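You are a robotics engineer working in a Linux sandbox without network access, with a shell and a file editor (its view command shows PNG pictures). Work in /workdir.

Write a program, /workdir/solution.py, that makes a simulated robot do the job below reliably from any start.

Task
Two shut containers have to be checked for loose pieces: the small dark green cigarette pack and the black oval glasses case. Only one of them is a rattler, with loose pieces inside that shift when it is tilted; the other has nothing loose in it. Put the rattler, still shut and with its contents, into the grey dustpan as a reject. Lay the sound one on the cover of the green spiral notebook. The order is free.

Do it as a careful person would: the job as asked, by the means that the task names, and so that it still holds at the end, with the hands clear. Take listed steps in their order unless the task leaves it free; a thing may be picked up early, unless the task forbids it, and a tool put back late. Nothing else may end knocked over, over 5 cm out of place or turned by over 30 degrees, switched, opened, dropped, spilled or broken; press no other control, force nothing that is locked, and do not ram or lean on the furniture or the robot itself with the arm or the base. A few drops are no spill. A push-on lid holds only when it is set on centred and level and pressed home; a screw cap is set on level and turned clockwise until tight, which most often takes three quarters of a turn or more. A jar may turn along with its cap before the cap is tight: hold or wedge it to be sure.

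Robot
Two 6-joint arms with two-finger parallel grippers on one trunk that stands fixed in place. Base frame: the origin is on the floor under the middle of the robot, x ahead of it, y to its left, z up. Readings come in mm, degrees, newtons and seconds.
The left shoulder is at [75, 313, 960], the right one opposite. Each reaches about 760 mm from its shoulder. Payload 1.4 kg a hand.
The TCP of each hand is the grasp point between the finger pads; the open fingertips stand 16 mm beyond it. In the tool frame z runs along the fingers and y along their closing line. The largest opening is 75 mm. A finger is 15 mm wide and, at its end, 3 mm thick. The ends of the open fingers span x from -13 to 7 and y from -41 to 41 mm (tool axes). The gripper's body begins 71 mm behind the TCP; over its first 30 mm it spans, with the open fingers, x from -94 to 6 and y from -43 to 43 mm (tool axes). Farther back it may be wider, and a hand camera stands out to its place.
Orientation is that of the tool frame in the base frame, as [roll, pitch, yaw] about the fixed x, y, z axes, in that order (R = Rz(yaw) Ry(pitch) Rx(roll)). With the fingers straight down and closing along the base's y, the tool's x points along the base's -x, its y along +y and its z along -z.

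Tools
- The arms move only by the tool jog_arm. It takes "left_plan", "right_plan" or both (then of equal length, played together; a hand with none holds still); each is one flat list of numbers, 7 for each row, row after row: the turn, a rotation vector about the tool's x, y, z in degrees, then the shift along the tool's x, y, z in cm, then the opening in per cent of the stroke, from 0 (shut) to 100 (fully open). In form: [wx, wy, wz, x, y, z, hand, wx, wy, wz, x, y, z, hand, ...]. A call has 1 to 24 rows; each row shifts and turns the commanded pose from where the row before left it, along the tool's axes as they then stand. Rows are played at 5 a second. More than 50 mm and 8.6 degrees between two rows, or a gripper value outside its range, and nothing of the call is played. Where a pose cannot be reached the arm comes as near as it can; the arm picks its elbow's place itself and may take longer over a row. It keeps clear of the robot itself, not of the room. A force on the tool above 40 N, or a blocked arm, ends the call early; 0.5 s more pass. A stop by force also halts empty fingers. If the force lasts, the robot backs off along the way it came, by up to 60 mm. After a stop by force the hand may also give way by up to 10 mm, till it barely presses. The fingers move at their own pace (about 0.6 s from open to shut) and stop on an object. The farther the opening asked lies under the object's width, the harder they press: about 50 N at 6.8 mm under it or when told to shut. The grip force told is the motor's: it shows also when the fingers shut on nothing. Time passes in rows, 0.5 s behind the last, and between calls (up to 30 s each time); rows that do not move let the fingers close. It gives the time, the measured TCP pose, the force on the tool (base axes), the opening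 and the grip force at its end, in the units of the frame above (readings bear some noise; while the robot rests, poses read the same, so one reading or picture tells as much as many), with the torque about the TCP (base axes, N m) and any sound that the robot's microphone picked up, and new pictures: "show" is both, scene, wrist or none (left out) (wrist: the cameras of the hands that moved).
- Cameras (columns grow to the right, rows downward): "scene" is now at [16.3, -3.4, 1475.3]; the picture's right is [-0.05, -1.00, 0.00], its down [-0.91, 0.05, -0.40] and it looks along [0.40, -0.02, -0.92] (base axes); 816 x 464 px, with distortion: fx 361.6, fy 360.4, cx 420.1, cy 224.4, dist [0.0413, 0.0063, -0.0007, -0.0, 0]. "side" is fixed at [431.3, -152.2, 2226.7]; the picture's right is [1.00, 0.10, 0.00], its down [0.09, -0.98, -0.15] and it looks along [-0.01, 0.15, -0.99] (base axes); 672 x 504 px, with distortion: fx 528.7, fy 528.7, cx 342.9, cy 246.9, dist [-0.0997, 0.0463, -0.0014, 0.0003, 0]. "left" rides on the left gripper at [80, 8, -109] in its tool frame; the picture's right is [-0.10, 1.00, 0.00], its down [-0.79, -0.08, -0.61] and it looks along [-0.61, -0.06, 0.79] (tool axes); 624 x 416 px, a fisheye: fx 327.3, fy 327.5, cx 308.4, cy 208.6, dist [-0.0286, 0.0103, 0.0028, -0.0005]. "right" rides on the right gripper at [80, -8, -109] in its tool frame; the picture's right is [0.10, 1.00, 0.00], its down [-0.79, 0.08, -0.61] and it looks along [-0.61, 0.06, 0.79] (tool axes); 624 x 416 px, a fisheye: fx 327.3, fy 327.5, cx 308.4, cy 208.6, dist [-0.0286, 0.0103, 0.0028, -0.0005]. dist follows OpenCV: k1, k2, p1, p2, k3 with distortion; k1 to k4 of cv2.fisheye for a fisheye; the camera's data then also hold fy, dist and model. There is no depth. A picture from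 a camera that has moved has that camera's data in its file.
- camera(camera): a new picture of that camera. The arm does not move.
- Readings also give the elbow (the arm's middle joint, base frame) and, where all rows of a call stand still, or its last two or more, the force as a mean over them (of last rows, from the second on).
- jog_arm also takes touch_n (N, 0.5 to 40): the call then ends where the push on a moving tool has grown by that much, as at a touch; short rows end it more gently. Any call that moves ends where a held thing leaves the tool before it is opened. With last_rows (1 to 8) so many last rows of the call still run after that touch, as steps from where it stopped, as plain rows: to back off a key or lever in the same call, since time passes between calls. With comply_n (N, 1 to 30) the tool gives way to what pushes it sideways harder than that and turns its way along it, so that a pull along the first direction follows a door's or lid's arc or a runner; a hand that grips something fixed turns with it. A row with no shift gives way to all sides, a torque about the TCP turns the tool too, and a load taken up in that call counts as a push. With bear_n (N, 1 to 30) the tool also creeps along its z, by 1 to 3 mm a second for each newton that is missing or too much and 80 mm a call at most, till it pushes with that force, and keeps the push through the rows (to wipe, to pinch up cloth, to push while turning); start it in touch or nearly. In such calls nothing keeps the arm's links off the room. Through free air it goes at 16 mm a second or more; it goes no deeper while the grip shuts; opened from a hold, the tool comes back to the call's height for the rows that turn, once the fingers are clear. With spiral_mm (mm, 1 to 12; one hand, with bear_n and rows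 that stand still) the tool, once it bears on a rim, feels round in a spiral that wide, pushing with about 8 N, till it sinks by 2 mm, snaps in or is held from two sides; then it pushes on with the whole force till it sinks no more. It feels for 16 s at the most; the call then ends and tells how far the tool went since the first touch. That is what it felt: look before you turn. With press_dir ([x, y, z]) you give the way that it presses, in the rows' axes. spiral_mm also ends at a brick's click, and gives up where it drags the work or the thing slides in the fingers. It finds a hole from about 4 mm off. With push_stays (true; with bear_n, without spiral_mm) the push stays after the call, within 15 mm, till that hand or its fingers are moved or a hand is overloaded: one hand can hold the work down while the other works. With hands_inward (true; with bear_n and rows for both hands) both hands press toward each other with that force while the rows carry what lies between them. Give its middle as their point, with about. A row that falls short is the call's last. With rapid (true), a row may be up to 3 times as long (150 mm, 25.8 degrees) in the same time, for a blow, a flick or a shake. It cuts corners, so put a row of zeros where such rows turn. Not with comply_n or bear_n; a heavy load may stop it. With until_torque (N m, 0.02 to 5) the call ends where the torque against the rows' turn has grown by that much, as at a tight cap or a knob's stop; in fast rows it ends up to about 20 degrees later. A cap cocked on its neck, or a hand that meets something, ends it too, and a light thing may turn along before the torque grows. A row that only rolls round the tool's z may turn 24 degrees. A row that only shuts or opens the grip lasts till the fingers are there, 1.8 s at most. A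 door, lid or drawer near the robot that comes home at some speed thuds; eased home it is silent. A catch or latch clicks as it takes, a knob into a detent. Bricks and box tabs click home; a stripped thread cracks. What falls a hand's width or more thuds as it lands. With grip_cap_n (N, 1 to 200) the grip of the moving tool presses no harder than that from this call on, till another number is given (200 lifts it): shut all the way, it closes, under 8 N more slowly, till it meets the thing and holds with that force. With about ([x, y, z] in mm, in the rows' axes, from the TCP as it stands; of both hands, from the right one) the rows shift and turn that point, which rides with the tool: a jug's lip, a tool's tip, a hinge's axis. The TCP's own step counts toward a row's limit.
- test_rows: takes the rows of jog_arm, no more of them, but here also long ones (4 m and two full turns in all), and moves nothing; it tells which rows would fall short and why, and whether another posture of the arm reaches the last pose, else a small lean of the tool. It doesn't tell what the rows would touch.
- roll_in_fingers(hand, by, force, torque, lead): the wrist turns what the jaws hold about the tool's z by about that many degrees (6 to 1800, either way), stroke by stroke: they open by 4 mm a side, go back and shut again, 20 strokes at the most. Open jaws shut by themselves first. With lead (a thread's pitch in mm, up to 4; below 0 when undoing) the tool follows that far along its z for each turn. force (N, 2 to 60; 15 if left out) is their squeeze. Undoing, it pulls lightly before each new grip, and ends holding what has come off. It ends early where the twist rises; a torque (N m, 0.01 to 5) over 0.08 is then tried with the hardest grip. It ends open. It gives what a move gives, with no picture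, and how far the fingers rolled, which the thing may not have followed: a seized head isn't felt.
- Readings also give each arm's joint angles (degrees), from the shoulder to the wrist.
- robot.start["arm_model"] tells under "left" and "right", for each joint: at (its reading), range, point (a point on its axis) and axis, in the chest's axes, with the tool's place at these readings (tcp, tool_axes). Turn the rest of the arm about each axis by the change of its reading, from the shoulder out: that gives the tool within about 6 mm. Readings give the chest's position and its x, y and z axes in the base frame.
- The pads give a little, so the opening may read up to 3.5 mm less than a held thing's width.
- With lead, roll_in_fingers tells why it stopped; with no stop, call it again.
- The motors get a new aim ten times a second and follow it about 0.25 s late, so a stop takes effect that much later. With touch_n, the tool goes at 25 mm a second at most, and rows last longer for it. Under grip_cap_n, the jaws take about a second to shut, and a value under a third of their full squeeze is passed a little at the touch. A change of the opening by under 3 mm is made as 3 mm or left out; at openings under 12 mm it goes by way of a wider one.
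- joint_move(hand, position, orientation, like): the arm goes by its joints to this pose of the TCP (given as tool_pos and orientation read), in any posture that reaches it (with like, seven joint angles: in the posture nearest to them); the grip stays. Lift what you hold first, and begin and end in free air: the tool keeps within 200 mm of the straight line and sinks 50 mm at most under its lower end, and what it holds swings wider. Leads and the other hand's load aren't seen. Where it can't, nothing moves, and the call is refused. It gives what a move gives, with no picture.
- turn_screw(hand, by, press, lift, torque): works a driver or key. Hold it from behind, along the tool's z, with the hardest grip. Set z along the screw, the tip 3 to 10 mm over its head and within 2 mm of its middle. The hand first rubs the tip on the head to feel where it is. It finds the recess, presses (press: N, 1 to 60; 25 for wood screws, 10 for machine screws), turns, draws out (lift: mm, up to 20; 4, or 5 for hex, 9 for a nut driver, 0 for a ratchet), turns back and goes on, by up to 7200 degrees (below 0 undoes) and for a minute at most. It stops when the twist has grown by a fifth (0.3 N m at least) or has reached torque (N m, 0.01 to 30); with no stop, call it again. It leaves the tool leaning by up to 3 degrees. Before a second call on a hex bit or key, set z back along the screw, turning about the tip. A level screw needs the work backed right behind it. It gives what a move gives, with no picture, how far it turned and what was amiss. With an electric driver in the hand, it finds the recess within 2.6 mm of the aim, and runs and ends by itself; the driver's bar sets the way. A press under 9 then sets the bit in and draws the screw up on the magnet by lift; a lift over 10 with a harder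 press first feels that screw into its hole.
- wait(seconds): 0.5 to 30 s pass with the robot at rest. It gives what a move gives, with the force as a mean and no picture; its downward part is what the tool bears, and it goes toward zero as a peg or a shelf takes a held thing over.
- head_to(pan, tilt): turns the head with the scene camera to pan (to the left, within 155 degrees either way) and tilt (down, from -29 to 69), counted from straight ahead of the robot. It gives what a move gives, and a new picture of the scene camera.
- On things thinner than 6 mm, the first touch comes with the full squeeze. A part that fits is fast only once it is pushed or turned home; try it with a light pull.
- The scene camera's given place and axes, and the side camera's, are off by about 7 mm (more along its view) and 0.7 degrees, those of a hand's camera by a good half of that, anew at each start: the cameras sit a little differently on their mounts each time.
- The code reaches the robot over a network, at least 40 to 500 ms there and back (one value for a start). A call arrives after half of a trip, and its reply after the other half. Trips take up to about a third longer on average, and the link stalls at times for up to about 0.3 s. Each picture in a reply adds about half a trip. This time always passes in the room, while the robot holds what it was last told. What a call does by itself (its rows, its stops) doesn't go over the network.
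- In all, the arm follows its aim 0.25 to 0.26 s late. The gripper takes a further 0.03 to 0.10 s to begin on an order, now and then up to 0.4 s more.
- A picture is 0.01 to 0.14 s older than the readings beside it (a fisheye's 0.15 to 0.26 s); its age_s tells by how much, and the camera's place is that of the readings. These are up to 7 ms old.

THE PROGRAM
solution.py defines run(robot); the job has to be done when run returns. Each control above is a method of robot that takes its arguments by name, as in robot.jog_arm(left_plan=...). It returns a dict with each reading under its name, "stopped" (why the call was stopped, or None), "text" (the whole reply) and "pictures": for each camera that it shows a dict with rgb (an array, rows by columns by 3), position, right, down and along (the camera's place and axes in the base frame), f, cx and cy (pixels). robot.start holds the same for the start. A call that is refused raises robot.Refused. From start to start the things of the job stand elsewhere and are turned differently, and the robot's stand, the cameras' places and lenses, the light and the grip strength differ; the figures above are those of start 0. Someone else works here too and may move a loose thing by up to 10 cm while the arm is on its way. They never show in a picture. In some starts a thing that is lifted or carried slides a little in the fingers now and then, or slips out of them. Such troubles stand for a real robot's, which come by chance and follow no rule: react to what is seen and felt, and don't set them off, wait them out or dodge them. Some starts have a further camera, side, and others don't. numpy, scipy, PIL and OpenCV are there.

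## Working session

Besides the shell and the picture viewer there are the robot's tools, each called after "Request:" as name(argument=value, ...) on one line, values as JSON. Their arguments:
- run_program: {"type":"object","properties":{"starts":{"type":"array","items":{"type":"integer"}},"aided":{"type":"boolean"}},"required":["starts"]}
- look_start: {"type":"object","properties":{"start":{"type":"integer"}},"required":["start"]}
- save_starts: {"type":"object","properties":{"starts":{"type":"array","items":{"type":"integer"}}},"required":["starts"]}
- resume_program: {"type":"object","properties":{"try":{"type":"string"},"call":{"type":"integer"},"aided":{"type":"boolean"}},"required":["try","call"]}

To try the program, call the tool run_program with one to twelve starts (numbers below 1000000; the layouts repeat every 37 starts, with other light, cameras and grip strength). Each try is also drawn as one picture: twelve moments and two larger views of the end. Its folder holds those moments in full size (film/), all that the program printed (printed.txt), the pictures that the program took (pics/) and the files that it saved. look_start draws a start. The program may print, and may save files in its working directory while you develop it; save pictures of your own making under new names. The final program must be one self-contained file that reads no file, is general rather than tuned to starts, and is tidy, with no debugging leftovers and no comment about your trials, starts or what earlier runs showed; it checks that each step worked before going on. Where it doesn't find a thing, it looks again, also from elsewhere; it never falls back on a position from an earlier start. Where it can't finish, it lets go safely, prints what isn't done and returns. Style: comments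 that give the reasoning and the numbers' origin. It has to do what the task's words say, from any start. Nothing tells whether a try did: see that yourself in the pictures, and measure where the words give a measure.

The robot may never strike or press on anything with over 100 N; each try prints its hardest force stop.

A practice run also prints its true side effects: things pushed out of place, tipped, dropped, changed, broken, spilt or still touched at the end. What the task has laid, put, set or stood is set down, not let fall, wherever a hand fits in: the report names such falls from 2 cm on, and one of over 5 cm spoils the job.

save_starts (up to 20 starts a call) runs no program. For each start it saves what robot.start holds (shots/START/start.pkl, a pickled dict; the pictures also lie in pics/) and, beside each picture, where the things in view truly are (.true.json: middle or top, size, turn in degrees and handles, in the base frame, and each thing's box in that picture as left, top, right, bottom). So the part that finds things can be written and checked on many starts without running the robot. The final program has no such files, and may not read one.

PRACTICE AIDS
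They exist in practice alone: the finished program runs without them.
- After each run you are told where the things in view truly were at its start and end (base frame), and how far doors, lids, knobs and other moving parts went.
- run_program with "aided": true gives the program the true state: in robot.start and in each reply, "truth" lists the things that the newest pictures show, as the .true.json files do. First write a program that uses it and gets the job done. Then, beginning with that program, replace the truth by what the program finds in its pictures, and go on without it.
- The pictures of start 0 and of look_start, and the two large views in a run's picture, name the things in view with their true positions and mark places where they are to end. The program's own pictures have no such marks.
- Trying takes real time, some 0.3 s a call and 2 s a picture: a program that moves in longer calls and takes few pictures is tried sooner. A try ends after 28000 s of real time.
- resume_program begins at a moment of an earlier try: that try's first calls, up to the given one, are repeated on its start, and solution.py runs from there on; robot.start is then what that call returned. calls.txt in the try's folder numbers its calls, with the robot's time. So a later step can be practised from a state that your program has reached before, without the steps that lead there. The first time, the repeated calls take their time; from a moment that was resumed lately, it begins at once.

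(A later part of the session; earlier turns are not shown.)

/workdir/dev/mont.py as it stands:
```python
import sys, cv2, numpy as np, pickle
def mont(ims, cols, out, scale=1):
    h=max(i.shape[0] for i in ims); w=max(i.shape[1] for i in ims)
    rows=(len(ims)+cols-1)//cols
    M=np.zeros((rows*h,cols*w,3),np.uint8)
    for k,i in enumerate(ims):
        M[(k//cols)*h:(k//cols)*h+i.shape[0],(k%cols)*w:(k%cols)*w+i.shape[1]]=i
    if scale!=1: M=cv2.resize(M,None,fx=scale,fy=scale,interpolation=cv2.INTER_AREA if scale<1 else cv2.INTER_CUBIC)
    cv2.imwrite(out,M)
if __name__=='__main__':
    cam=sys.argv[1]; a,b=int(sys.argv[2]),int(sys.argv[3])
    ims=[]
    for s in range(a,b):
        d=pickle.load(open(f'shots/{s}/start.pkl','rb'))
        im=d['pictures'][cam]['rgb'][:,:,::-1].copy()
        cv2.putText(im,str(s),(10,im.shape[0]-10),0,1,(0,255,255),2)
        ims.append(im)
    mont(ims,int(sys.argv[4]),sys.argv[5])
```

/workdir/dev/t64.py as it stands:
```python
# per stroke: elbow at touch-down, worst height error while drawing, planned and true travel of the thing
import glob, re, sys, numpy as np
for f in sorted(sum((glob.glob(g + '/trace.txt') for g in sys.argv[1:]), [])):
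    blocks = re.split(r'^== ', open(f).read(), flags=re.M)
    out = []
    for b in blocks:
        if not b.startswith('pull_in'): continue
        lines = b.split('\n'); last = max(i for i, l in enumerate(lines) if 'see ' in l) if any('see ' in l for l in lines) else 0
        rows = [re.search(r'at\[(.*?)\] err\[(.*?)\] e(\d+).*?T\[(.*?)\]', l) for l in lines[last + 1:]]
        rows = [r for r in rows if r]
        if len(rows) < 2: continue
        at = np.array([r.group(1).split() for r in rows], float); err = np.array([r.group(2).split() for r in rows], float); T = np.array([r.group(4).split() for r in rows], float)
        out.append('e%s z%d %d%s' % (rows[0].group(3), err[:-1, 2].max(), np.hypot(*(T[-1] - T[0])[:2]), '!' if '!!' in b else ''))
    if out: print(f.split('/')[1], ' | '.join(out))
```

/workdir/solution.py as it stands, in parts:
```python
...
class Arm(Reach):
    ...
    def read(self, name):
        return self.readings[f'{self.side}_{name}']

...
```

Request:
run_program(starts=[2235,1172,1298,1135], aided=true)

```text
start 2235: the program ran to its end; ended at 484 s after 181 calls; force stops 0; side effects: none; picture: runs/072_start2235/film.png
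truly, at the start (base frame, mm): cigarette pack middle [769.0, 314.0, 753.0], turned 8.0 degrees; dustpan middle [473.0, -268.0, 775.0], turned 90.0 degrees; glasses case middle [366.0, 244.0, 763.0], turned -61.0 degrees; notebook middle [619.0, 125.0, 749.0], turned -101.0 degrees
truly, at the end (base frame, mm): cigarette pack middle [482.0, -222.0, 757.0], turned 79.0 degrees; dustpan middle [473.0, -268.0, 775.0], turned 90.0 degrees; glasses case middle [598.0, 101.0, 776.0], turned -14.0 degrees; notebook middle [619.0, 125.0, 749.0], turned -101.0 degrees
truly, parts that move: cigarette pack lid turns from 0 (shut) to 150 (open) degrees: -0 at the start, -0 to 0.1 on the way, -0 at the end; cover of the yellow paperback book turns from 0 (shut) to 180 (open) degrees: -0 at the start, -0 to -0 on the way, -0 at the end; front half of the yellow paperback book turns from 0 (shut) to 180 (open) degrees: -0 at the start, -0 to -0 on the way, -0 at the end; cover of the blue paperback book turns from 0 (shut) to 180 (open) degrees: -0 at the start, -0 to -0 on the way, -0 at the end; front half of the blue paperback book turns from 0 (shut) to 180 (open) degrees: -0 at the start, -0 to -0 on the way, -0 at the end; cover of the white paperback book turns from 0 (shut) to 180 (open) degrees: -0 at the start, -0 to -0 on the way, -0 at the end; front half of the white paperback book turns from 0 (shut) to 180 (open) degrees: -0 at the start, -0 to -0 on the way, -0 at the end; cover of the pale pink paperback book turns from 0 (shut) to 180 (open) degrees: -0 at the start, -0 to -0 on the way, -0 at the end
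Looking again: left arm: the glasses case is no longer in the fingers.
Looking again: the glasses case has been moved.
Looking again: the glasses case has been moved.
Looking again: the glasses case has been moved.
Looking again: the glasses case has been moved.
Looking again: left arm: the glasses case is no longer in the fingers.
Tilted the glasses case: nothing was heard or felt.
Tilted the cigarette pack: nothing was heard or felt.
No rattle was heard or felt in either; the cigarette pack is the reject by elimination.
Done: the glasses case lies on the notebook.
Done: the cigarette pack lies in the dustpan.

start 1172: the program ran to its end; ended at 258 s after 118 calls; force stops 0; side effects: none; picture: runs/072_start1172/film.png
truly, at the start (base frame, mm): cigarette pack middle [800.0, 327.0, 753.0], turned -63.0 degrees; dustpan middle [423.0, -368.0, 775.0], turned 90.0 degrees; glasses case middle [377.0, 281.0, 763.0], turned -147.0 degrees; notebook middle [467.0, 63.0, 749.0], turned 87.0 degrees
truly, at the end (base frame, mm): cigarette pack middle [422.0, -333.0, 757.0], turned -106.0 degrees; dustpan middle [423.0, -368.0, 775.0], turned 90.0 degrees; glasses case middle [457.0, 65.0, 776.0], turned 179.0 degrees; notebook middle [467.0, 63.0, 749.0], turned 87.0 degrees
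truly, parts that move: cigarette pack lid turns from 0 (shut) to 150 (open) degrees: -0 at the start, -0 to -0 on the way, -0 at the end; cover of the white paperback book turns from 0 (shut) to 180 (open) degrees: -0 at the start, -0 to -0 on the way, -0 at the end; front half of the white paperback book turns from 0 (shut) to 180 (open) degrees: -0 at the start, -0 to -0 on the way, -0 at the end; cover of the pale pink paperback book turns from 0 (shut) to 180 (open) degrees: -0 at the start, -0 to -0 on the way, -0 at the end; front half of the pale pink paperback book turns from 0 (shut) to 180 (open) degrees: -0 at the start, -0 to -0 on the way, -0 at the end; cover of the black paperback book turns from 0 (shut) to 180 (open) degrees: -0 at the start, -0 to -0 on the way, -0 at the end; front half of the black paperback book turns from 0 (shut) to 180 (open) degrees: -0 at the start, -0 to -0 on the way, -0 at the end; cover of the yellow paperback book turns from 0 (shut) to 180 (open) degrees: -0 at the start, -0 to -0 on the way, -0 at the end
Tilted the glasses case: nothing was heard or felt.
Tilted the cigarette pack: nothing was heard or felt.
Looking again: right arm: the cigarette pack is no longer in the fingers.
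No rattle was heard or felt in either; the cigarette pack is the reject by elimination.
Done: the glasses case lies on the notebook.
Done: the cigarette pack lies in the dustpan.

start 1298: the program ran to its end; ended at 195 s after 88 calls; force stops 0; side effects: none; picture: runs/072_start1298/film.png
truly, at the start (base frame, mm): cigarette pack middle [749.0, 244.0, 753.0], turned 74.0 degrees; dustpan middle [430.0, -159.0, 775.0], turned -83.0 degrees; glasses case middle [355.0, 244.0, 763.0], turned 90.0 degrees; notebook middle [580.0, 120.0, 749.0], turned 90.0 degrees
truly, at the end (base frame, mm): cigarette pack middle [439.0, -213.0, 757.0], turned -67.0 degrees; dustpan middle [430.0, -159.0, 775.0], turned -83.0 degrees; glasses case middle [581.0, 108.0, 776.0], turned 160.0 degrees; notebook middle [580.0, 120.0, 749.0], turned 90.0 degrees
truly, parts that move: cigarette pack lid turns from 0 (shut) to 150 (open) degrees: -0 at the start, -0 to 0.4 on the way, -0 at the end; cover of the yellow paperback book turns from 0 (shut) to 180 (open) degrees: -0 at the start, -0 to -0 on the way, -0 at the end; front half of the yellow paperback book turns from 0 (shut) to 180 (open) degrees: -0 at the start, -0 to -0 on the way, -0 at the end; cover of the blue paperback book turns from 0 (shut) to 180 (open) degrees: -0 at the start, -0 to -0 on the way, -0 at the end; front half of the blue paperback book turns from 0 (shut) to 180 (open) degrees: -0 at the start, -0 to -0 on the way, -0 at the end; cover of the white paperback book turns from 0 (shut) to 180 (open) degrees: -0 at the start, -0 to -0 on the way, -0 at the end; front half of the white paperback book turns from 0 (shut) to 180 (open) degrees: -0 at the start, -0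 to -0 on the way, -0 at the end
Tilted the glasses case: nothing was heard or felt.
Tilted the cigarette pack: nothing was heard or felt.
No rattle was heard or felt in either; the cigarette pack is the reject by elimination.
Done: the glasses case lies on the notebook.
Done: the cigarette pack lies in the dustpan.

start 1135: the program ran to its end; ended at 265 s after 109 calls; force stops 0; side effects: none; picture: runs/072_start1135/film.png
truly, at the start (base frame, mm): cigarette pack middle [800.0, 327.0, 753.0], turned -63.0 degrees; dustpan middle [423.0, -368.0, 775.0], turned 90.0 degrees; glasses case middle [377.0, 281.0, 763.0], turned -147.0 degrees; notebook middle [467.0, 63.0, 749.0], turned 87.0 degrees
truly, at the end (base frame, mm): cigarette pack middle [423.0, -325.0, 757.0], turned -107.0 degrees; dustpan middle [423.0, -368.0, 775.0], turned 90.0 degrees; glasses case middle [445.0, 74.0, 776.0], turned 178.0 degrees; notebook middle [467.0, 63.0, 749.0], turned 87.0 degrees
truly, parts that move: cigarette pack lid turns from 0 (shut) to 150 (open) degrees: -0 at the start, -0 to 0.5 on the way, -0 at the end; cover of the white paperback book turns from 0 (shut) to 180 (open) degrees: -0 at the start, -0 to -0 on the way, -0 at the end; front half of the white paperback book turns from 0 (shut) to 180 (open) degrees: -0 at the start, -0 to -0 on the way, -0 at the end; cover of the pale pink paperback book turns from 0 (shut) to 180 (open) degrees: -0 at the start, -0 to -0 on the way, -0 at the end; front half of the pale pink paperback book turns from 0 (shut) to 180 (open) degrees: -0 at the start, -0 to -0 on the way, -0 at the end; cover of the black paperback book turns from 0 (shut) to 180 (open) degrees: -0 at the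 start, -0 to -0 on the way, -0 at the end; front half of the black paperback book turns from 0 (shut) to 180 (open) degrees: -0 at the start, -0 to -0 on the way, -0 at the end; cover of the yellow paperback book turns from 0 (shut) to 180 (open) degrees: -0 at the start, -0 to -0 on the way, -0 at the end
Looking again: the glasses case has been moved.
Tilted the glasses case: nothing was heard or felt.
Looking again: left arm: the cigarette pack is no longer in the fingers.
Tilted the cigarette pack: nothing was heard or felt.
No rattle was heard or felt in either; the cigarette pack is the reject by elimination.
Done: the glasses case lies on the notebook.
Done: the cigarette pack lies in the dustpan.
```

```bash
cd /workdir && python dev/t64.py 'runs/072_*'; cut -c1-150 runs/072_start2235/trace.txt | grep -v -E "UPSET|see (notebook|dustpan|case)" | head -50
```

```text
072_start1135 e34 z29 18 | e34 z27 75 | e44 z11 23 | e43 z20 85
072_start1172 e31 z27 81 | e49 z11 26 | e44 z27 86
072_start1298 e32 z29 88
072_start2235 e32 z19 4 | e33 z29 2 | e34 z22 5 | e33 z36 87 | e45 z13 75
== survey
1 l t2.3 n7 at[146 567 1003] err[-1 -1 -0] e88 F[-1 -4 -3] w75.2 g0   
2 r t5.5 n11 at[147 -571 1003] err[0 -3 -1] e87 F[1 -2 1] w75.2 g0   
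   see pack [756 309 743] 98  q0.96 s1.00 [0.0 0.0] TRUE [769 314 753] 8.0 t0
== pull_in pack [756 309 743] 98
4 l t15.5 n21 at[779 305 844] err[-0 -1 6] e48 F[-6 0 2] w0.0 g40 T[769 314 753] y8.0 t0  
   see pack [782 316 714] 97  q0.93 s1.00 [-1.4 -0.8] TRUE [769 314 753] 8.0 t0
5 l t19.5 n12 at[794 348 773] err[2 0 9] e43 F[-1 1 1] w0.0 g40 T[769 314 753] y8.0 t0  
   see pack [789 318 715] 96  q0.74 s0.45 [-0.6 -0.7] TRUE [769 314 753] 8.0 t0
6 l t22.0 n5 at[791 348 723] err[2 -1 4] e32 F[5 0 -2] w0.0 g40 T[769 314 753] y8.0 t0  
7 l t23.9 n4 at[791 348 743] err[10 -1 17] e36 F[-0 0 -0] w0.0 g40 T[769 314 753] y8.0 t0  
8 l t26.1 n6 at[779 349 747] err[15 0 19] e34 F[1 0 -0] w0.0 g40 T[769 314 753] y8.0 t0  
9 l t28.4 n7 at[741 349 824] err[-9 1 -24] e52 F[-4 0 -4] w0.0 g40 T[765 314 753] y9.0 t0  
== survey
10 l t32.6 n16 at[149 568 1002] err[2 0 -2] e88 F[1 3 2] w75.2 g0 T[765 314 753] y9.0 t0  
   see pack [753 310 743] 99  q0.98 s1.00 [0.0 0.0] TRUE [765 314 753] 9.0 t0
== pull_in pack [778 316 714] 99
12 l t41.9 n19 at[794 323 812] err[1 -3 5] e47 F[-6 -0 2] w0.0 g46 T[765 314 753] y9.0 t0  
   see pack [783 322 717] 97  q0.86 s1.00 [1.0 -3.3] TRUE [765 314 753] 9.0 t0
13 l t45.9 n12 at[791 350 776] err[2 -2 7] e43 F[-7 -1 2] w0.0 g45 T[765 314 753] y9.0 t0  
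   see pack [785 321 715] 98  q0.83 s1.00 [0.0 -3.4] TRUE [765 314 753] 9.0 t0
14 l t48.5 n5 at[794 351 739] err[7 -2 18] e33 F[-3 -1 4] w0.0 g45 T[765 314 754] y9.0 t0  
15 l t50.5 n5 at[790 350 741] err[14 -0 27] e38 F[0 0 1] w0.0 g45 T[765 314 754] y9.0 t0  
16 l t52.6 n6 at[778 350 746] err[19 -1 29] e40 F[5 0 -0] w0.0 g45 T[765 314 753] y9.0 t0  
17 l t55.0 n7 at[754 347 822] err[-2 -3 -14] e50 F[3 -0 -3] w0.0 g46 T[763 314 753] y10.0 t0  
== survey
18 l t58.8 n14 at[147 564 997] err[0 -3 -7] e89 F[-2 -2 -4] w74.8 g0 T[763 314 753] y10.0 t0  
   see pack [751 310 743] 100  q0.96 s1.00 [0.0 0.0] TRUE [763 314 753] 10.0 t0
== pull_in pack [781 322 717] 100
20 l t68.1 n20 at[793 338 814] err[0 -3 4] e48 F[-7 -0 2] w0.0 g41 T[763 314 753] y10.0 t0  
   see pack [783 317 715] 99  q0.95 s1.00 [-1.5 -2.7] TRUE [763 314 753] 10.0 t0
21 l t72.0 n12 at[792 347 774] err[2 -3 8] e44 F[-6 -1 2] w0.0 g40 T[763 314 753] y10.0 t0  
   see pack [782 321 716] 99  q0.73 s0.52 [-1.5 -0.9] TRUE [763 314 753] 10.0 t0
22 l t74.5 n5 at[790 352 729] err[3 -4 7] e34 F[-5 -1 3] w0.0 g41 T[763 314 753] y10.0 t0  
23 l t76.6 n6 at[784 351 745] err[12 -1 21] e41 F[-2 -2 -0] w0.0 g41 T[760 314 753] y10.0 t0  
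24 l t78.7 n6 at[771 353 749] err[16 1 22] e42 F[2 -1 1] w0.0 g40 T[760 314 753] y10.0 t0  
25 l t81.1 n7 at[749 352 837] err[-1 1 -10] e51 F[4 1 -1] w0.0 g41 T[758 314 753] y10.0 t0  
== survey
26 l t85.1 n15 at[148 570 1002] err[1 2 -2] e88 F[1 3 1] w75.2 g0 T[758 314 753] y10.0 t0  
   see pack [745 310 743] 101  q0.99 s1.00 [0.0 0.0] TRUE [758 314 753] 10.0 t0
== pull_in pack [778 317 715] 101
28 l t94.6 n20 at[792 341 812] err[-1 -3 4] e48 F[-8 -0 3] w0.0 g40 T[758 314 753] y10.0 t0  
   see pack [778 317 716] 100  q0.92 s1.00 [-1.6 -2.5] TRUE [758 314 753] 10.0 t0
29 l t98.7 n13 at[793 338 775] err[2 2 7] e41 F[-0 1 1] w0.0 g40 T[758 314 753] y10.0 t0  
   see pack [782 312 714] 99  q0.82 s0.54 [-1.3 -1.4] TRUE [758 314 753] 10.0 t0
30 l t101.2 n5 at[793 333 738] err[6 4 18] e33 F[4 2 2] w0.0 g40 T[759 314 753] y10.0 t0  
31 l t104.9 n14 at[770 332 749] err[22 3 32] e40 F[11 1 -2] w0.0 g40 T[742 312 753] y14.0 t0  
32 l t109.1 n16 at[732 331 755] err[30 3 36] e37 F[7 1 2] w0.0 g40 T[708 307 753] y23.0 t0  
33 l t111.4 n7 at[678 331 827] err[-3 4 -12] e51 F[7 0 -2] w0.0 g41 T[673 299 753] y38.0 t0  
== survey
```

```bash
cd /workdir && cut -c1-150 runs/072_start2235/trace.txt | grep -v -E "UPSET|see (notebook|dustpan|pack)" | sed -n '/pick_up case/,$p' | grep -v -E "^== (recover|let_go|survey)" | head -150; cat dev/lp.py; cat dev/sub.py | head -30
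```

```text
== pick_up case [378 250 726] 119
44 l t156.9 n12 at[324 348 834] err[-1 3 -1] e134 F[3 2 -1] w75.2 g0 T[366 244 763] y-61.0 t1  
   see case [359 229 733] 117  q0.77 s1.00 [1.0 -0.5] TRUE [366 244 763] -61.0 t1
   strap 0.27
45 l t159.3 n5 at[323 291 808] err[-0 2 3] e141 F[-1 1 1] w75.2 g0 T[366 244 763] y-61.0 t1  
   see case [361 235 732] 117  q0.84 s1.00 [-0.6 -1.1] TRUE [366 244 763] -61.0 t1
   strap 0.86
46 l t161.2 n3 at[332 282 776] err[0 1 3] e141 F[-3 1 1] w75.2 g0 T[366 244 763] y-61.0 t1  
   see case [362 238 732] 116  q0.72 s0.97 [-1.0 -0.9] TRUE [366 244 763] -61.0 t1
   strap 0.88
47 l t162.8 n1 at[332 285 774] err[-1 -0 1] e140 F[-3 -3 2] w75.2 g0 T[366 244 763] y-60.0 t0  
48 l t164.0 n1 at[331 286 774] err[-3 -0 -1] e140 F[-2 0 -1] w75.2 g0 T[366 244 763] y-60.0 t0  
49 l t165.2 n1 at[332 287 775] err[-4 -0 -2] e140 F[-1 -0 -1] w75.2 g0 T[366 244 763] y-60.0 t0  
50 l t167.1 n5 at[343 280 756] err[0 5 10] e140 F[-4 4 14] w75.2 g0 T[366 244 763] y-60.0 t0  
51 l t168.3 n1 at[338 277 760] err[-4 2 -3] e140 F[2 0 -4] w75.2 g0 T[366 243 763] y-59.0 t1  
52 l t170.4 n6 at[357 241 767] err[-4 2 2] e136 F[-3 1 2] w75.2 g0 T[365 236 763] y-67.0 t1  
53 l t171.6 n1 at[360 240 761] err[-1 2 3] e136 F[-1 1 2] w75.2 g0 T[365 236 763] y-67.0 t1  
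54 l t173.3 n3 at[360 240 760] err[-0 1 2] e136 F[2 1 2] w70.0 g21 T[366 236 763] y-66.0 t1  
56 l t177.8 n4 at[357 241 850] err[0 0 0] e129 F[0 0 -0] w5.6 g0 T[343 232 763] y-42.0 t1  
!! pick_up left arm: the glasses case is no longer in the fingers
57 l t181.0 n11 at[147 567 1004] err[-0 -1 1] e88 F[-2 -4 -3] w75.2 g0 T[343 232 763] y-42.0 t1  
   see case [339 225 743] 138  q0.97 s1.00 [0.0 0.0] TRUE [343 232 763] -42.0 t1
   plan left lean 28 shift 5 case [603 109 746] 169
== pick_up case [336 217 733] 138
59 l t191.7 n10 at[321 232 842] err[1 1 0] e144 F[4 0 0] w75.2 g0 T[343 232 763] y-42.0 t1  
   see case [333 240 729] 135  q0.81 s0.69 [-0.3 -1.0] TRUE [343 232 763] -42.0 t1
   strap 0.91
60 l t194.1 n4 at[336 226 800] err[-5 2 -1] e142 F[-3 1 1] w75.2 g0 T[394 164 763] y-39.0 t0  
   see case [407 152 700] 141  q0.66 s1.00 [1.2 1.4] TRUE [394 164 763] -39.0 t0
   strap 0.00
!! pick_up the glasses case has been moved
61 l t195.8 n2 at[336 226 800] err[-5 2 -1] e142 F[-3 0 0] w75.2 g0 T[394 164 763] y-39.0 t1  
62 l t197.4 n3 at[338 226 851] err[-3 2 -5] e137 F[0 1 -4] w75.2 g0 T[394 164 763] y-39.0 t1  
63 l t199.4 n2 at[339 226 852] err[-2 2 -3] e136 F[-1 2 -2] w64.0 g0 T[394 164 763] y-39.0 t1  
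64 l t201.0 n3 at[339 225 896] err[-2 1 -5] e130 F[0 1 -3] w75.2 g0 T[394 164 763] y-39.0 t1  
65 l t204.0 n10 at[146 565 1002] err[-1 -2 -2] e89 F[-2 -3 -2] w75.2 g0 T[394 164 763] y-39.0 t1  
   see case [390 158 743] 140  q1.00 s1.00 [0.0 0.0] TRUE [394 164 763] -39.0 t1
   plan left lean 28 shift 5 case [600 131 742] 169
== pick_up case [384 173 729] 140
67 l t214.3 n10 at[300 242 838] err[-0 -0 0] e149 F[4 0 -0] w75.2 g0 T[394 164 763] y-39.0 t1  
   see case [390 160 725] 139  q0.79 s1.00 [-1.6 -2.3] TRUE [394 164 763] -39.0 t1
   strap 0.73
68 l t216.8 n5 at[331 205 797] err[-4 2 -1] e142 F[-3 2 2] w75.2 g0 T[394 164 763] y-39.0 t1  
   see case [393 164 728] 138  q0.73 s1.00 [-2.2 -2.2] TRUE [394 164 763] -39.0 t1
   strap 1.02
69 l t218.7 n3 at[349 198 773] err[-3 2 1] e140 F[-3 0 1] w75.2 g0 T[394 164 763] y-39.0 t1  
   see case [411 158 712] 139  q0.69 s1.00 [0.1 0.2] TRUE [394 164 763] -39.0 t1
   strap 0.16
!! pick_up the glasses case has been moved
70 l t220.5 n2 at[350 198 773] err[-3 2 1] e140 F[-2 1 2] w75.2 g0 T[394 164 763] y-39.0 t1  
71 l t222.1 n3 at[350 196 823] err[-2 1 -4] e136 F[1 1 -3] w75.2 g0 T[394 164 763] y-39.0 t1  
72 l t224.2 n2 at[350 196 823] err[-2 1 -4] e136 F[-0 -0 -3] w64.0 g0 T[394 164 763] y-39.0 t1  
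73 l t225.7 n3 at[350 196 867] err[-2 1 -5] e130 F[0 1 -2] w75.2 g0 T[394 164 763] y-39.0 t1  
74 l t228.8 n10 at[146 566 1001] err[-1 -1 -2] e89 F[-1 -3 -2] w75.2 g0 T[394 164 763] y-39.0 t1  
   see case [390 158 743] 140  q1.00 s1.00 [0.0 0.0] TRUE [394 164 763] -39.0 t1
   plan left lean 28 shift 5 case [607 118 738] 169
== pick_up case [390 160 725] 140
76 l t239.3 n11 at[309 230 835] err[2 0 2] e147 F[1 0 -1] w75.2 g0 T[394 164 763] y-39.0 t1  
   see case [391 161 724] 139  q0.82 s1.00 [-1.8 -2.2] TRUE [394 164 763] -39.0 t1
   strap 0.76
77 l t241.5 n4 at[331 205 795] err[-2 2 -0] e143 F[-4 1 0] w75.2 g0 T[394 164 763] y-39.0 t1  
   see case [412 157 705] 140  q0.67 s1.00 [-0.1 0.4] TRUE [394 164 763] -39.0 t1
   strap 0.20
!! pick_up the glasses case has been moved
78 l t243.2 n2 at[331 205 795] err[-2 2 -0] e143 F[-3 2 1] w75.2 g0 T[394 164 763] y-39.0 t1  
79 l t244.9 n3 at[331 205 846] err[-2 2 -4] e137 F[-0 1 -2] w75.2 g0 T[394 164 763] y-39.0 t1  
80 l t246.9 n2 at[332 205 846] err[-2 2 -4] e137 F[-0 1 -2] w64.0 g0 T[394 164 763] y-39.0 t1  
81 l t248.4 n3 at[332 204 892] err[-1 1 -4] e130 F[0 1 -3] w75.2 g0 T[394 164 763] y-39.0 t1  
82 l t251.3 n10 at[147 566 1003] err[0 -2 -1] e89 F[-2 -4 -2] w75.2 g0 T[394 164 763] y-39.0 t1  
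   see case [390 158 743] 140  q1.00 s1.00 [0.0 0.0] TRUE [394 164 763] -39.0 t1
   plan left lean 28 shift 5 case [608 120 737] 169
== pick_up case [391 161 724] 140
84 l t262.1 n11 at[307 231 833] err[-0 -0 0] e148 F[2 0 0] w75.2 g0 T[394 164 763] y-39.0 t1  
   see case [391 161 724] 139  q0.81 s1.00 [-1.9 -2.2] TRUE [394 164 763] -39.0 t1
   strap 0.77
85 l t264.4 n4 at[332 205 795] err[-4 2 -1] e142 F[-5 2 1] w75.2 g0 T[394 164 763] y-39.0 t1  
   see case [413 157 702] 139  q0.69 s1.00 [0.4 0.7] TRUE [394 164 763] -39.0 t1
   strap 0.20
!! pick_up the glasses case has been moved
86 l t266.2 n2 at[332 205 795] err[-4 1 -1] e142 F[-2 1 0] w75.2 g0 T[394 164 763] y-39.0 t1  
87 l t267.7 n3 at[334 204 848] err[-2 1 -3] e136 F[0 1 -3] w75.2 g0 T[394 164 763] y-39.0 t1  
88 l t269.9 n2 at[334 205 849] err[-2 1 -3] e136 F[0 1 -1] w64.0 g0 T[394 164 763] y-39.0 t1  
89 l t271.5 n3 at[335 204 893] err[-1 1 -4] e130 F[-1 1 -2] w75.2 g0 T[394 164 763] y-39.0 t1  
90 l t274.4 n10 at[148 567 1003] err[1 -1 -1] e88 F[-0 -4 -2] w75.2 g0 T[394 164 763] y-39.0 t1  
   see case [390 158 743] 140  q1.00 s1.00 [0.0 0.0] TRUE [394 164 763] -39.0 t1
   plan left lean 28 shift 5 case [608 119 737] 169
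== pick_up case [391 161 724] 140
92 l t284.9 n11 at[377 176 837] err[1 2 4] e130 F[-2 0 2] w75.2 g0 T[394 164 763] y-39.0 t1  
   see case [383 177 729] 138  q0.80 s0.70 [-0.1 -0.5] TRUE [394 164 763] -39.0 t1
   strap 1.04
93 l t287.1 n4 at[386 165 797] err[-4 4 1] e128 F[-2 1 1] w75.2 g0 T[394 164 763] y-39.0 t1  
   see case [392 171 731] 139  q0.72 s0.82 [-1.6 -1.7] TRUE [394 164 763] -39.0 t1
   strap 1.10
94 l t289.1 n3 at[413 145 775] err[-4 3 2] e121 F[-4 2 2] w75.2 g0 T[394 164 763] y-39.0 t1  
   see case [384 180 736] 138  q0.66 s0.63 [-0.8 -1.1] TRUE [394 164 763] -39.0 t1
   strap 1.14
95 l t290.6 n1 at[408 151 774] err[-0 -1 -3] e123 F[4 -2 -2] w75.2 g0 T[392 164 763] y-39.0 t0  
96 l t292.5 n4 at[413 148 754] err[-1 -1 3] e123 F[2 0 0] w75.2 g0 T[392 164 763] y-40.0 t1  
97 l t293.6 n1 at[410 150 756] err[-4 1 -6] e123 F[1 -0 -3] w75.2 g0 T[391 164 763] y-40.0 t0  
98 l t295.5 n5 at[386 171 761] err[-2 0 -2] e130 F[4 -2 -2] w75.2 g0 T[391 164 763] y-39.0 t0  
99 l t296.6 n1 at[389 170 762] err[1 -1 4] e131 F[1 -0 2] w75.2 g0 T[392 165 763] y-37.0 t1  
100 l t298.6 n3 at[390 170 762] err[2 -1 4] e131 F[-2 0 3] w69.6 g20 T[393 165 763] y-38.0 t1  
102 l t303.0 n4 at[385 172 849] err[-0 -0 0] e124 F[-1 -1 0] w10.4 g0 T[386 148 763] y-69.0 t0  
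!! pick_up left arm: the glasses case is no longer in the fingers
103 l t305.9 n10 at[148 566 1003] err[1 -2 -0] e89 F[-1 -3 -2] w75.2 g0 T[386 148 763] y-69.0 t0  
   see case [381 143 743] 111  q0.98 s1.00 [0.0 0.0] TRUE [386 148 763] -69.0 t0
   plan left lean 28 shift 5 case [600 136 742] 169
== pick_up case [374 162 729] 111
105 l t316.8 n13 at[336 263 836] err[0 -1 -2] e134 F[2 1 0] w75.2 g0 T[386 148 763] y-69.0 t0  
   see case [377 140 730] 109  q0.86 s1.00 [-0.7 -0.9] TRUE [386 148 763] -69.0 t0
   strap 0.61
106 l t319.2 n5 at[346 207 804] err[-4 0 0] e134 F[-3 1 1] w75.2 g0 T[386 148 763] y-69.0 t0  
   see case [381 147 730] 108  q0.83 s1.00 [-1.1 -0.9] TRUE [386 148 763] -69.0 t0
   strap 0.80
107 l t321.1 n3 at[360 200 773] err[-3 1 -0] e132 F[-5 2 3] w75.2 g0 T[386 148 763] y-69.0 t0  
   see case [382 152 731] 108  q0.72 s0.97 [-0.7 -0.2] TRUE [386 148 763] -69.0 t0
   strap 0.75
108 l t323.3 n4 at[368 193 755] err[2 1 12] e132 F[-3 4 14] w75.2 g0 T[386 148 763] y-69.0 t0  
109 l t324.4 n1 at[364 192 756] err[-3 1 -5] e132 F[3 1 -4] w75.2 g0 T[386 148 763] y-68.0 t1  
110 l t326.4 n5 at[380 155 764] err[1 1 1] e127 F[-3 2 1] w75.2 g0 T[386 146 763] y-69.0 t1  
111 l t327.6 n1 at[380 155 757] err[0 1 3] e127 F[-1 2 1] w75.2 g0 T[386 146 763] y-69.0 t1  
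112 l t329.6 n3 at[381 155 757] err[2 1 3] e127 F[-2 1 3] w69.6 g21 T[385 146 763] y-69.0 t1  
113 l t331.4 n4 at[375 158 841] err[-4 3 -8] e120 F[-1 0 -4] w69.6 g21 T[379 148 845] y-69.0 t3  
114 l t333.5 n5 at[507 133 844] err[-4 -1 -2] e85 F[-6 -0 -0] w69.6 g21 T[510 124 850] y-58.0 t1  
   held [3.5 1.6 23.0] 4 TRUE dz 14 t1
115 l t339.5 n24 at[505 137 844] err[-6 2 -2] e85 F[-4 2 -1] w68.4 g22 T[508 130 851] y-58.0 t6  
   held [3.5 1.1 23.5] 5 TRUE dz 13 t6
116 l t345.1 n22 at[504 136 843] err[-6 2 -3] e85 F[-4 1 -1] w66.0 g21 T[506 129 851] y-59.0 t13  
   check [0.001] 0 True
117 l t348.0 n8 at[595 115 844] err[-4 2 -3] e48 F[-13 5 -2] w66.0 g21 T[595 113 853] y-11.0 t17  
   held [3.5 0.1 24.5] 11 TRUE dz 11 t17
   goals moved False
119 l t350.5 n3 at[601 112 794] err[-2 0 2] e54 F[1 0 2] w66.0 g21 T[601 110 804] y-11.0 t17  
   goals moved False
== lower case [603 114 743] 169
121 l t352.3 n1 at[600 113 786] err[-1 -1 3] e55 F[-1 0 1] w66.0 g21 T[600 110 796] y-11.0 t17  
122 l t353.5 n1 at[597 115 773] err[-3 0 -1] e55 F[-6 3 0] w66.0 g21 T[597 112 783] y-11.0 t17  
123 l t354.6 n1 at[601 114 771] err[-1 -0 5] e56 F[-4 2 2] w66.0 g20 T[601 110 781] y-11.0 t17  
124 l t355.8 n1 at[605 113 770] err[2 -1 13] e57 F[-1 -0 3] w65.6 g20 T[605 109 781] y-12.0 t18  
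125 l t357.0 n1 at[603 114 773] err[-5 1 -2] e54 F[-10 3 -1] w65.6 g22 T[602 110 783] y-12.0 t17  
  -> 2.05
126 l t358.3 n2 at[604 114 773] err[-4 1 -2] e54 F[-6 2 0] w75.2 g0 T[602 109 779] y-11.0 t11  
127 l t359.8 n3 at[606 114 817] err[-2 1 -13] e47 F[-7 3 -2] w75.2 g0 T[599 101 776] y-14.0 t13  
128 l t361.9 n2 at[605 114 818] err[-3 1 -12] e47 F[2 -2 -1] w64.0 g0 T[598 101 776] y-14.0 t15  
129 l t363.4 n3 at[605 114 860] err[-1 -0 -15] e38 F[8 -3 -1] w75.2 g0 T[598 101 776] y-14.0 t15  
130 l t368.4 n20 at[149 571 1001] err[2 3 -3] e88 F[2 3 0] w75.2 g0 T[598 101 776] y-14.0 t15  
   see case [601 97 743] 165  q0.80 s1.00 [0.0 0.0] TRUE [598 101 776] -14.0 t15
   plan left lean 20 shift 0 pack [406 -33 730] -180
== pick_up pack [584 275 730] 126
132 l t378.8 n11 at[553 316 851] err[-1 -1 4] e62 F[-3 -0 0] w75.2 g0 T[599 282 753] y37.0 t0  
# montage of logged pictures: lp.py RUN n1 n2 ...
import sys,pickle; sys.path.insert(0,'dev')
from mont import *
L=pickle.load(open(f'runs/{sys.argv[1]}/log.pkl','rb')); ims=[]
for n in map(int,sys.argv[2:]):
    for e in L:
        if e['n']==n:
            for c,p in (e['r'].get('pictures') or {}).items():
                im=np.ascontiguousarray(p['rgb'][:,:,::-1]); im=cv2.LUT(im,np.uint8(255*(np.arange(256)/255)**.7))
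                if c=='scene': im=np.ascontiguousarray(im[:416,96:720])
                cv2.putText(im,f'{n} {c}',(5,400),0,.7,(0,255,255),2); ims.append(im)
mont(ims,3 if len(ims)>4 else 2,'dev/m1.png')
def sub(path, *pairs):
    s=open(path).read()
    for a,b in pairs:
        assert s.count(a)==1,(path,a,s.count(a))
        s=s.replace(a,b)
    open(path,'w').write(s)
```

```bash
cd /workdir && python dev/lp.py 072_start2235 76 77 68 69 93 94; grep -n "def find_from_hand" -B2 -A32 solution.py; grep -n "^def rank" -A14 solution.py;  grep -n "^def refine" -A62 solution.py
```

```text
445-
446-
447:def find_from_hand(view, expected, pivot):
448-    """The best sighting of a thing near where it is expected, or up to 130 mm off if it was moved."""
449-    kind, reaches, key = expected.kind, (18, 12, 8, 5, 3, 3), partial(rank, expected=expected)
450-    guesses = [expected] + candidates(view, kind, expected.place, 130, 3)
451-    if kind.two_ended:
452-        guesses += [replace(guess, yaw=guess.yaw + np.pi) for guess in guesses[1:]]
453-    best = max((refine(view, guess, pivot, reaches) for guess in guesses), key=key)
454-    # A fit may have caught on a shadow or on the strap, so try again from a little to each side,
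455-    # and from nearer and farther, as the arm's height can be 30 mm off.
456-    again = [replace(best.thing, place=apply(best.thing.frame, step) * [1, 1, 0] + expected.place * UP)
457-             for step in ([0, 0, 0], [12, 0, 0], [-12, 0, 0], [0, 5, 0], [0, -5, 0])]
458-    sight = (best.thing.place - view.place) / (view.place[2] - best.thing.place[2])
459-    again += [replace(best.thing, place=best.thing.place + lower * sight) for lower in (-20, 20)]
460-    if kind.glossy:
461-        again += [replace(guess, kind=replace(kind, hull=kind.hull[kind.hull[:, 2] > 0])) for guess in again]
462-    best = max([best] + [refine(view, guess, pivot, reaches[1:]) for guess in again], key=key)
463-    return replace(best, thing=replace(best.thing, kind=kind))
464-
465-
466-def or_upset(sighting, postures, find, expected):
467-    """This sighting, unless it is doubtful and find(posture) fits better by a sixth for one of the postures."""
468-    others = [find(posture) for posture in postures if rank(sighting) < 0.85]
469-    return max([sighting] + others, key=lambda other: rank(other, expected) * (1.17 if other is sighting else 1))
470-
471-
472-def strap_side(view, frame):
473-    """Above zero if the case's strap, a dark line 2 mm wide, shows on its +y side; below zero if on the other."""
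474-    x, across = np.meshgrid(np.linspace(-32, 32, 17), np.arange(-8.0, 7.0), indexing='ij')
475-    strengths = []
476-    for side in (1, -1):
477-        points = np.stack([x, side * (strap_reach(x) + across), np.full_like(x, CASE.level)], axis=-1)
478-        dark, usable = view.sample(view.features[..., DARK], view.pixels(apply(frame, points)))
479-        line = (dark[:, 2:-2] - np.maximum(dark[:, :-4], dark[:, 4:])) * (usable[:, :-4] & usable[:, 4:])
428:def rank(sighting, expected=None):
429-    """How sure a sighting is. Where the thing is expected it needs less proof, as glare may hide half of it."""
430-    trust = 1.35 if expected and not moved(sighting.thing, expected, 45, 20) else 1
431-    return sighting.quality * min(1, sighting.seen + 0.4) * trust
432-
433-
434-def find_from_afar(view, kind, middles=TILES, radius=260, expected=None):
435-    """The best sighting of a thing around one of these places, on a support of their height."""
436-    guesses = [guess for middle in middles for guess in candidates(view, kind, middle, radius, 3)]
437-    guesses += [expected] if expected else []
438-    if kind.two_ended:
439-        guesses += [replace(guess, yaw=guess.yaw + np.pi) for guess in guesses]
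440-    best = max((refine(view, guess) for guess in guesses), key=partial(rank, expected=expected))
441-    # From so far, size tells the height poorly: slide the thing along the line of sight to its support.
442-    sight = best.thing.place - view.place
327:def refine(view, thing, pivot=None, reaches=(6, 4, 3, 3)):
328-    """Fit a thing that lies level near this guess.
329-
330-    Its height is fitted too, by its size in the picture. With a pivot (the TCP, for a hand's camera)
331-    so is the hand's tilt, as the hand lies up to 6 degrees from its reading.
332-    """
333-    def decode(p):
334-        tilt = np.eye(3) if pivot is None else Rotation.from_rotvec([p[4], p[5], 0]).as_matrix()
335-        return replace(thing, place=thing.place + p[:3], yaw=thing.yaw + p[3]), tilt
336-
337-    def frame(p):
338-        return as_shown(*decode(p), view.place if pivot is None else pivot)
339-
340-    spread = [30, 30, 10, 0.3] + ([] if pivot is None else [rad(3), rad(3)])
341-    p, seen, confirmed = fit_edges(
342-        view, lambda p: edges_of(thing.kind, apply(np.linalg.inv(frame(p)), view.place), 120),
343-        lambda p, points: view.pixels(apply(frame(p), points)), spread, reaches)
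344-    colours = [1.0]
345-    for spots, colour in thing.kind.spots():
346-        paint, usable = view.sample(view.paint, view.pixels(apply(frame(p), spots))[None])
347-        if usable.any():        # print, glare or a thing on top may cover up to 40 % of a patch
348-            colours.append(paint[..., colour][usable].mean() / 0.6)
349-    return Sighting(*decode(p), seen, confirmed * (1 + min(colours)) / 2)
350-
351-
352-class Plan:
353-    """A picture laid flat on a level plane: a square of cells, rows along x and columns along y."""
354-
355-    def __init__(self, view, middle, radius, cell):
356-        self.cell = cell
357-        ticks = np.arange(-radius, radius + cell, cell)
358-        self.places = np.asarray(middle, float) + np.stack(
359-            [*np.meshgrid(ticks, ticks, indexing='ij'), np.zeros((len(ticks),) * 2)], axis=-1)
360-        self.pixels = view.pixels(self.places)
361-
362-
363-def candidates(view, kind, middle, radius, count):
364-    """The likeliest poses of a thing within a radius: its edges are slid and turned over the plan.
365-
366-    A step of the turn moves a thing's ends by about two cells, the width of a blurred edge.
367-    """
368-    cell, step = (3.0, rad(9)) if kind.size[0] < 100 else (5.0, rad(4))
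369-    pad = int((0.5 * np.hypot(*kind.size[:2]) + 60) / cell)
370-    plan = Plan(view, middle + kind.level * UP, radius + pad * cell, cell)
371-    features, usable = view.sample(cv2.GaussianBlur(view.features, (0, 0), 1.5 if view.fisheye else 0.4), plan.pixels)
372-    features = cv2.GaussianBlur(features, (0, 0), 1.0)
373-    usable = cv2.erode(usable.astype(np.uint8), np.ones((3, 3)))
374-    slopes = [[np.float32(usable * g) for g in np.gradient(features[..., k])] for k in (0, 1)]
375-    paint = cv2.GaussianBlur(view.sample(view.paint, plan.pixels)[0] * usable[..., None], (0, 0), 1.0)
376-    matches = {}
377-
378-    def match(sort, sector):
379-        """How well each cell suits an edge that faces this way; capped, so no one edge rules."""
380-        if (sort, sector) not in matches:
381-            gx, gy = slopes[int(sort == GREEN)]
382-            c, s = np.float32(np.cos(sector * np.pi / 18)), np.float32(np.sin(sector * np.pi / 18))
383-            across, aslant = gx * c + gy * s, np.abs(gy * c - gx * s)
384-            fit = (0.5 * np.abs(across) if sort == ANY else across) - 0.5 * aslant
385-            matches[sort, sector] = np.clip(fit / 0.12, 0, 1)
386-        return matches[sort, sector]
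387-
388-    side = len(usable) - 2 * pad
389-    best, best_yaw = np.zeros((side, side), np.float32), np.zeros((side, side))
```

View /workdir/dev/m1.png

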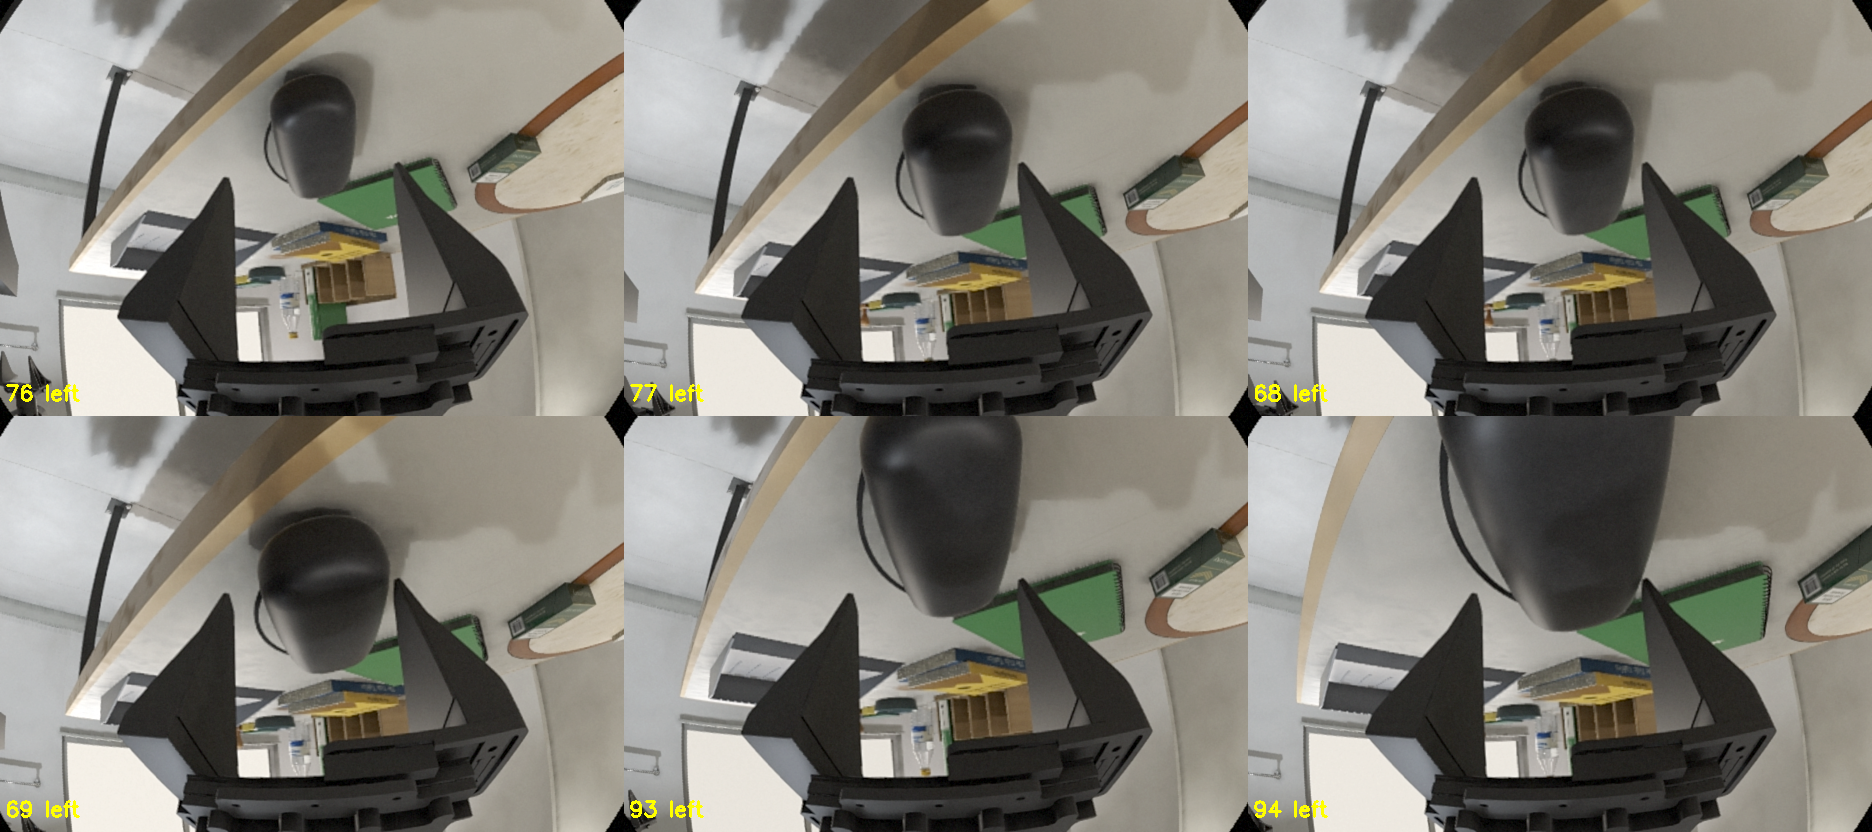

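```bash
cd /workdir && cat > dev/t65.py <<'E'
# false and true "has been moved" alarms in the traces
import glob, re, sys, numpy as np
n = looks = 0
for f in sorted(sum((glob.glob(g + '/trace.txt') for g in sys.argv[1:]), [])):
    n += 1; out = []
    for b in re.split(r'^== ', open(f).read(), flags=re.M):
        if not b.startswith(('pick_up', 'pull_in')): continue
        s = re.findall(r'see (\w+) \[(.*?)\] (-?\d+)  q([\d.]+).*TRUE \[(.*?)\] (\S+)', b); looks += len(s)
        if 'has been moved' in b and len(s) >= 2:
            t = np.array([x[4].split() for x in s[-2:]], float); p = np.array([x[1].split() for x in s[-2:]], float)
            if np.linalg.norm(t[1] - t[0]) < 5: out.append('%s look%d d%s q%s>%s' % (s[-1][0], len(s), (p[1] - p[0]).astype(int), s[-2][3], s[-1][3]))
    if out: print(f.split('/')[1], *out, sep='\n   ')
print(n, 'runs', looks, 'looks')
E
python dev/t65.py 'runs/04[0-9]_*' 'runs/05[0-9]_*' 'runs/06[0-9]_*' 'runs/07[0-9]_*'; ls runs/*/log.pkl | wc -l; sed -n '/    def view(self)/,/^$/p' solution.py; nproc
```

```text
041_start163
   pack look2 d[ 26  13 -14] q0.50>0.92
   pack look2 d[ 32 -11   5] q0.39>0.96
042_start177
   case look2 d[  1 -19   2] q0.95>0.51
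046_start163
   case look3 d[ 21  -2 -10] q0.72>0.59
   case look3 d[ 20 -10  -6] q0.53>0.54
   case look3 d[-23   4   4] q0.55>0.51
   case look2 d[-29   7   6] q0.81>0.62
   case look2 d[-33   8   4] q0.79>0.57
046_start178
   case look2 d[-13 -25   2] q0.52>0.46
047_start12
   pack look2 d[-51 -36  26] q0.47>0.58
048_start153
   case look2 d[ 23  -3 -15] q0.88>0.82
048_start163
   pack look2 d[ 13 -11  -6] q0.84>0.88
054_start222
   case look3 d[-24 -31   0] q0.66>0.54
055_start241
   case look3 d[ 32 -27  -6] q0.90>0.73
062_start1161
   pack look3 d[107 -14   2] q0.56>0.48
069_start1301
   case look2 d[ 13 -42   1] q0.95>0.94
071_start2235
   case look2 d[ 25 -19 -16] q0.81>0.68
   case look2 d[ 41 -15 -14] q0.60>0.36
   case look2 d[ 15 -14   6] q0.62>0.59
   case look3 d[-20  16   8] q0.50>0.58
   pack look3 d[ 27 -20 -13] q0.78>0.38
   pack look3 d[ 25 -19 -18] q0.64>0.60
   case look2 d[ 18 -11  24] q0.73>0.32
072_start2235
   case look3 d[ 18  -6 -16] q0.73>0.69
   case look2 d[ 21  -4 -19] q0.82>0.67
   case look2 d[ 22  -4 -22] q0.81>0.69
138 runs 2271 looks
197
    def view(self):
        """The picture that came with the last move, with the hand masked."""
        self.fit_camera()
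        view = View(self.readings['pictures'][self.side])
        view.place -= self.tool[:3, :3] @ self.mount
        hide_hand(view, self.tool, self.read('width'))
        return view

2
```

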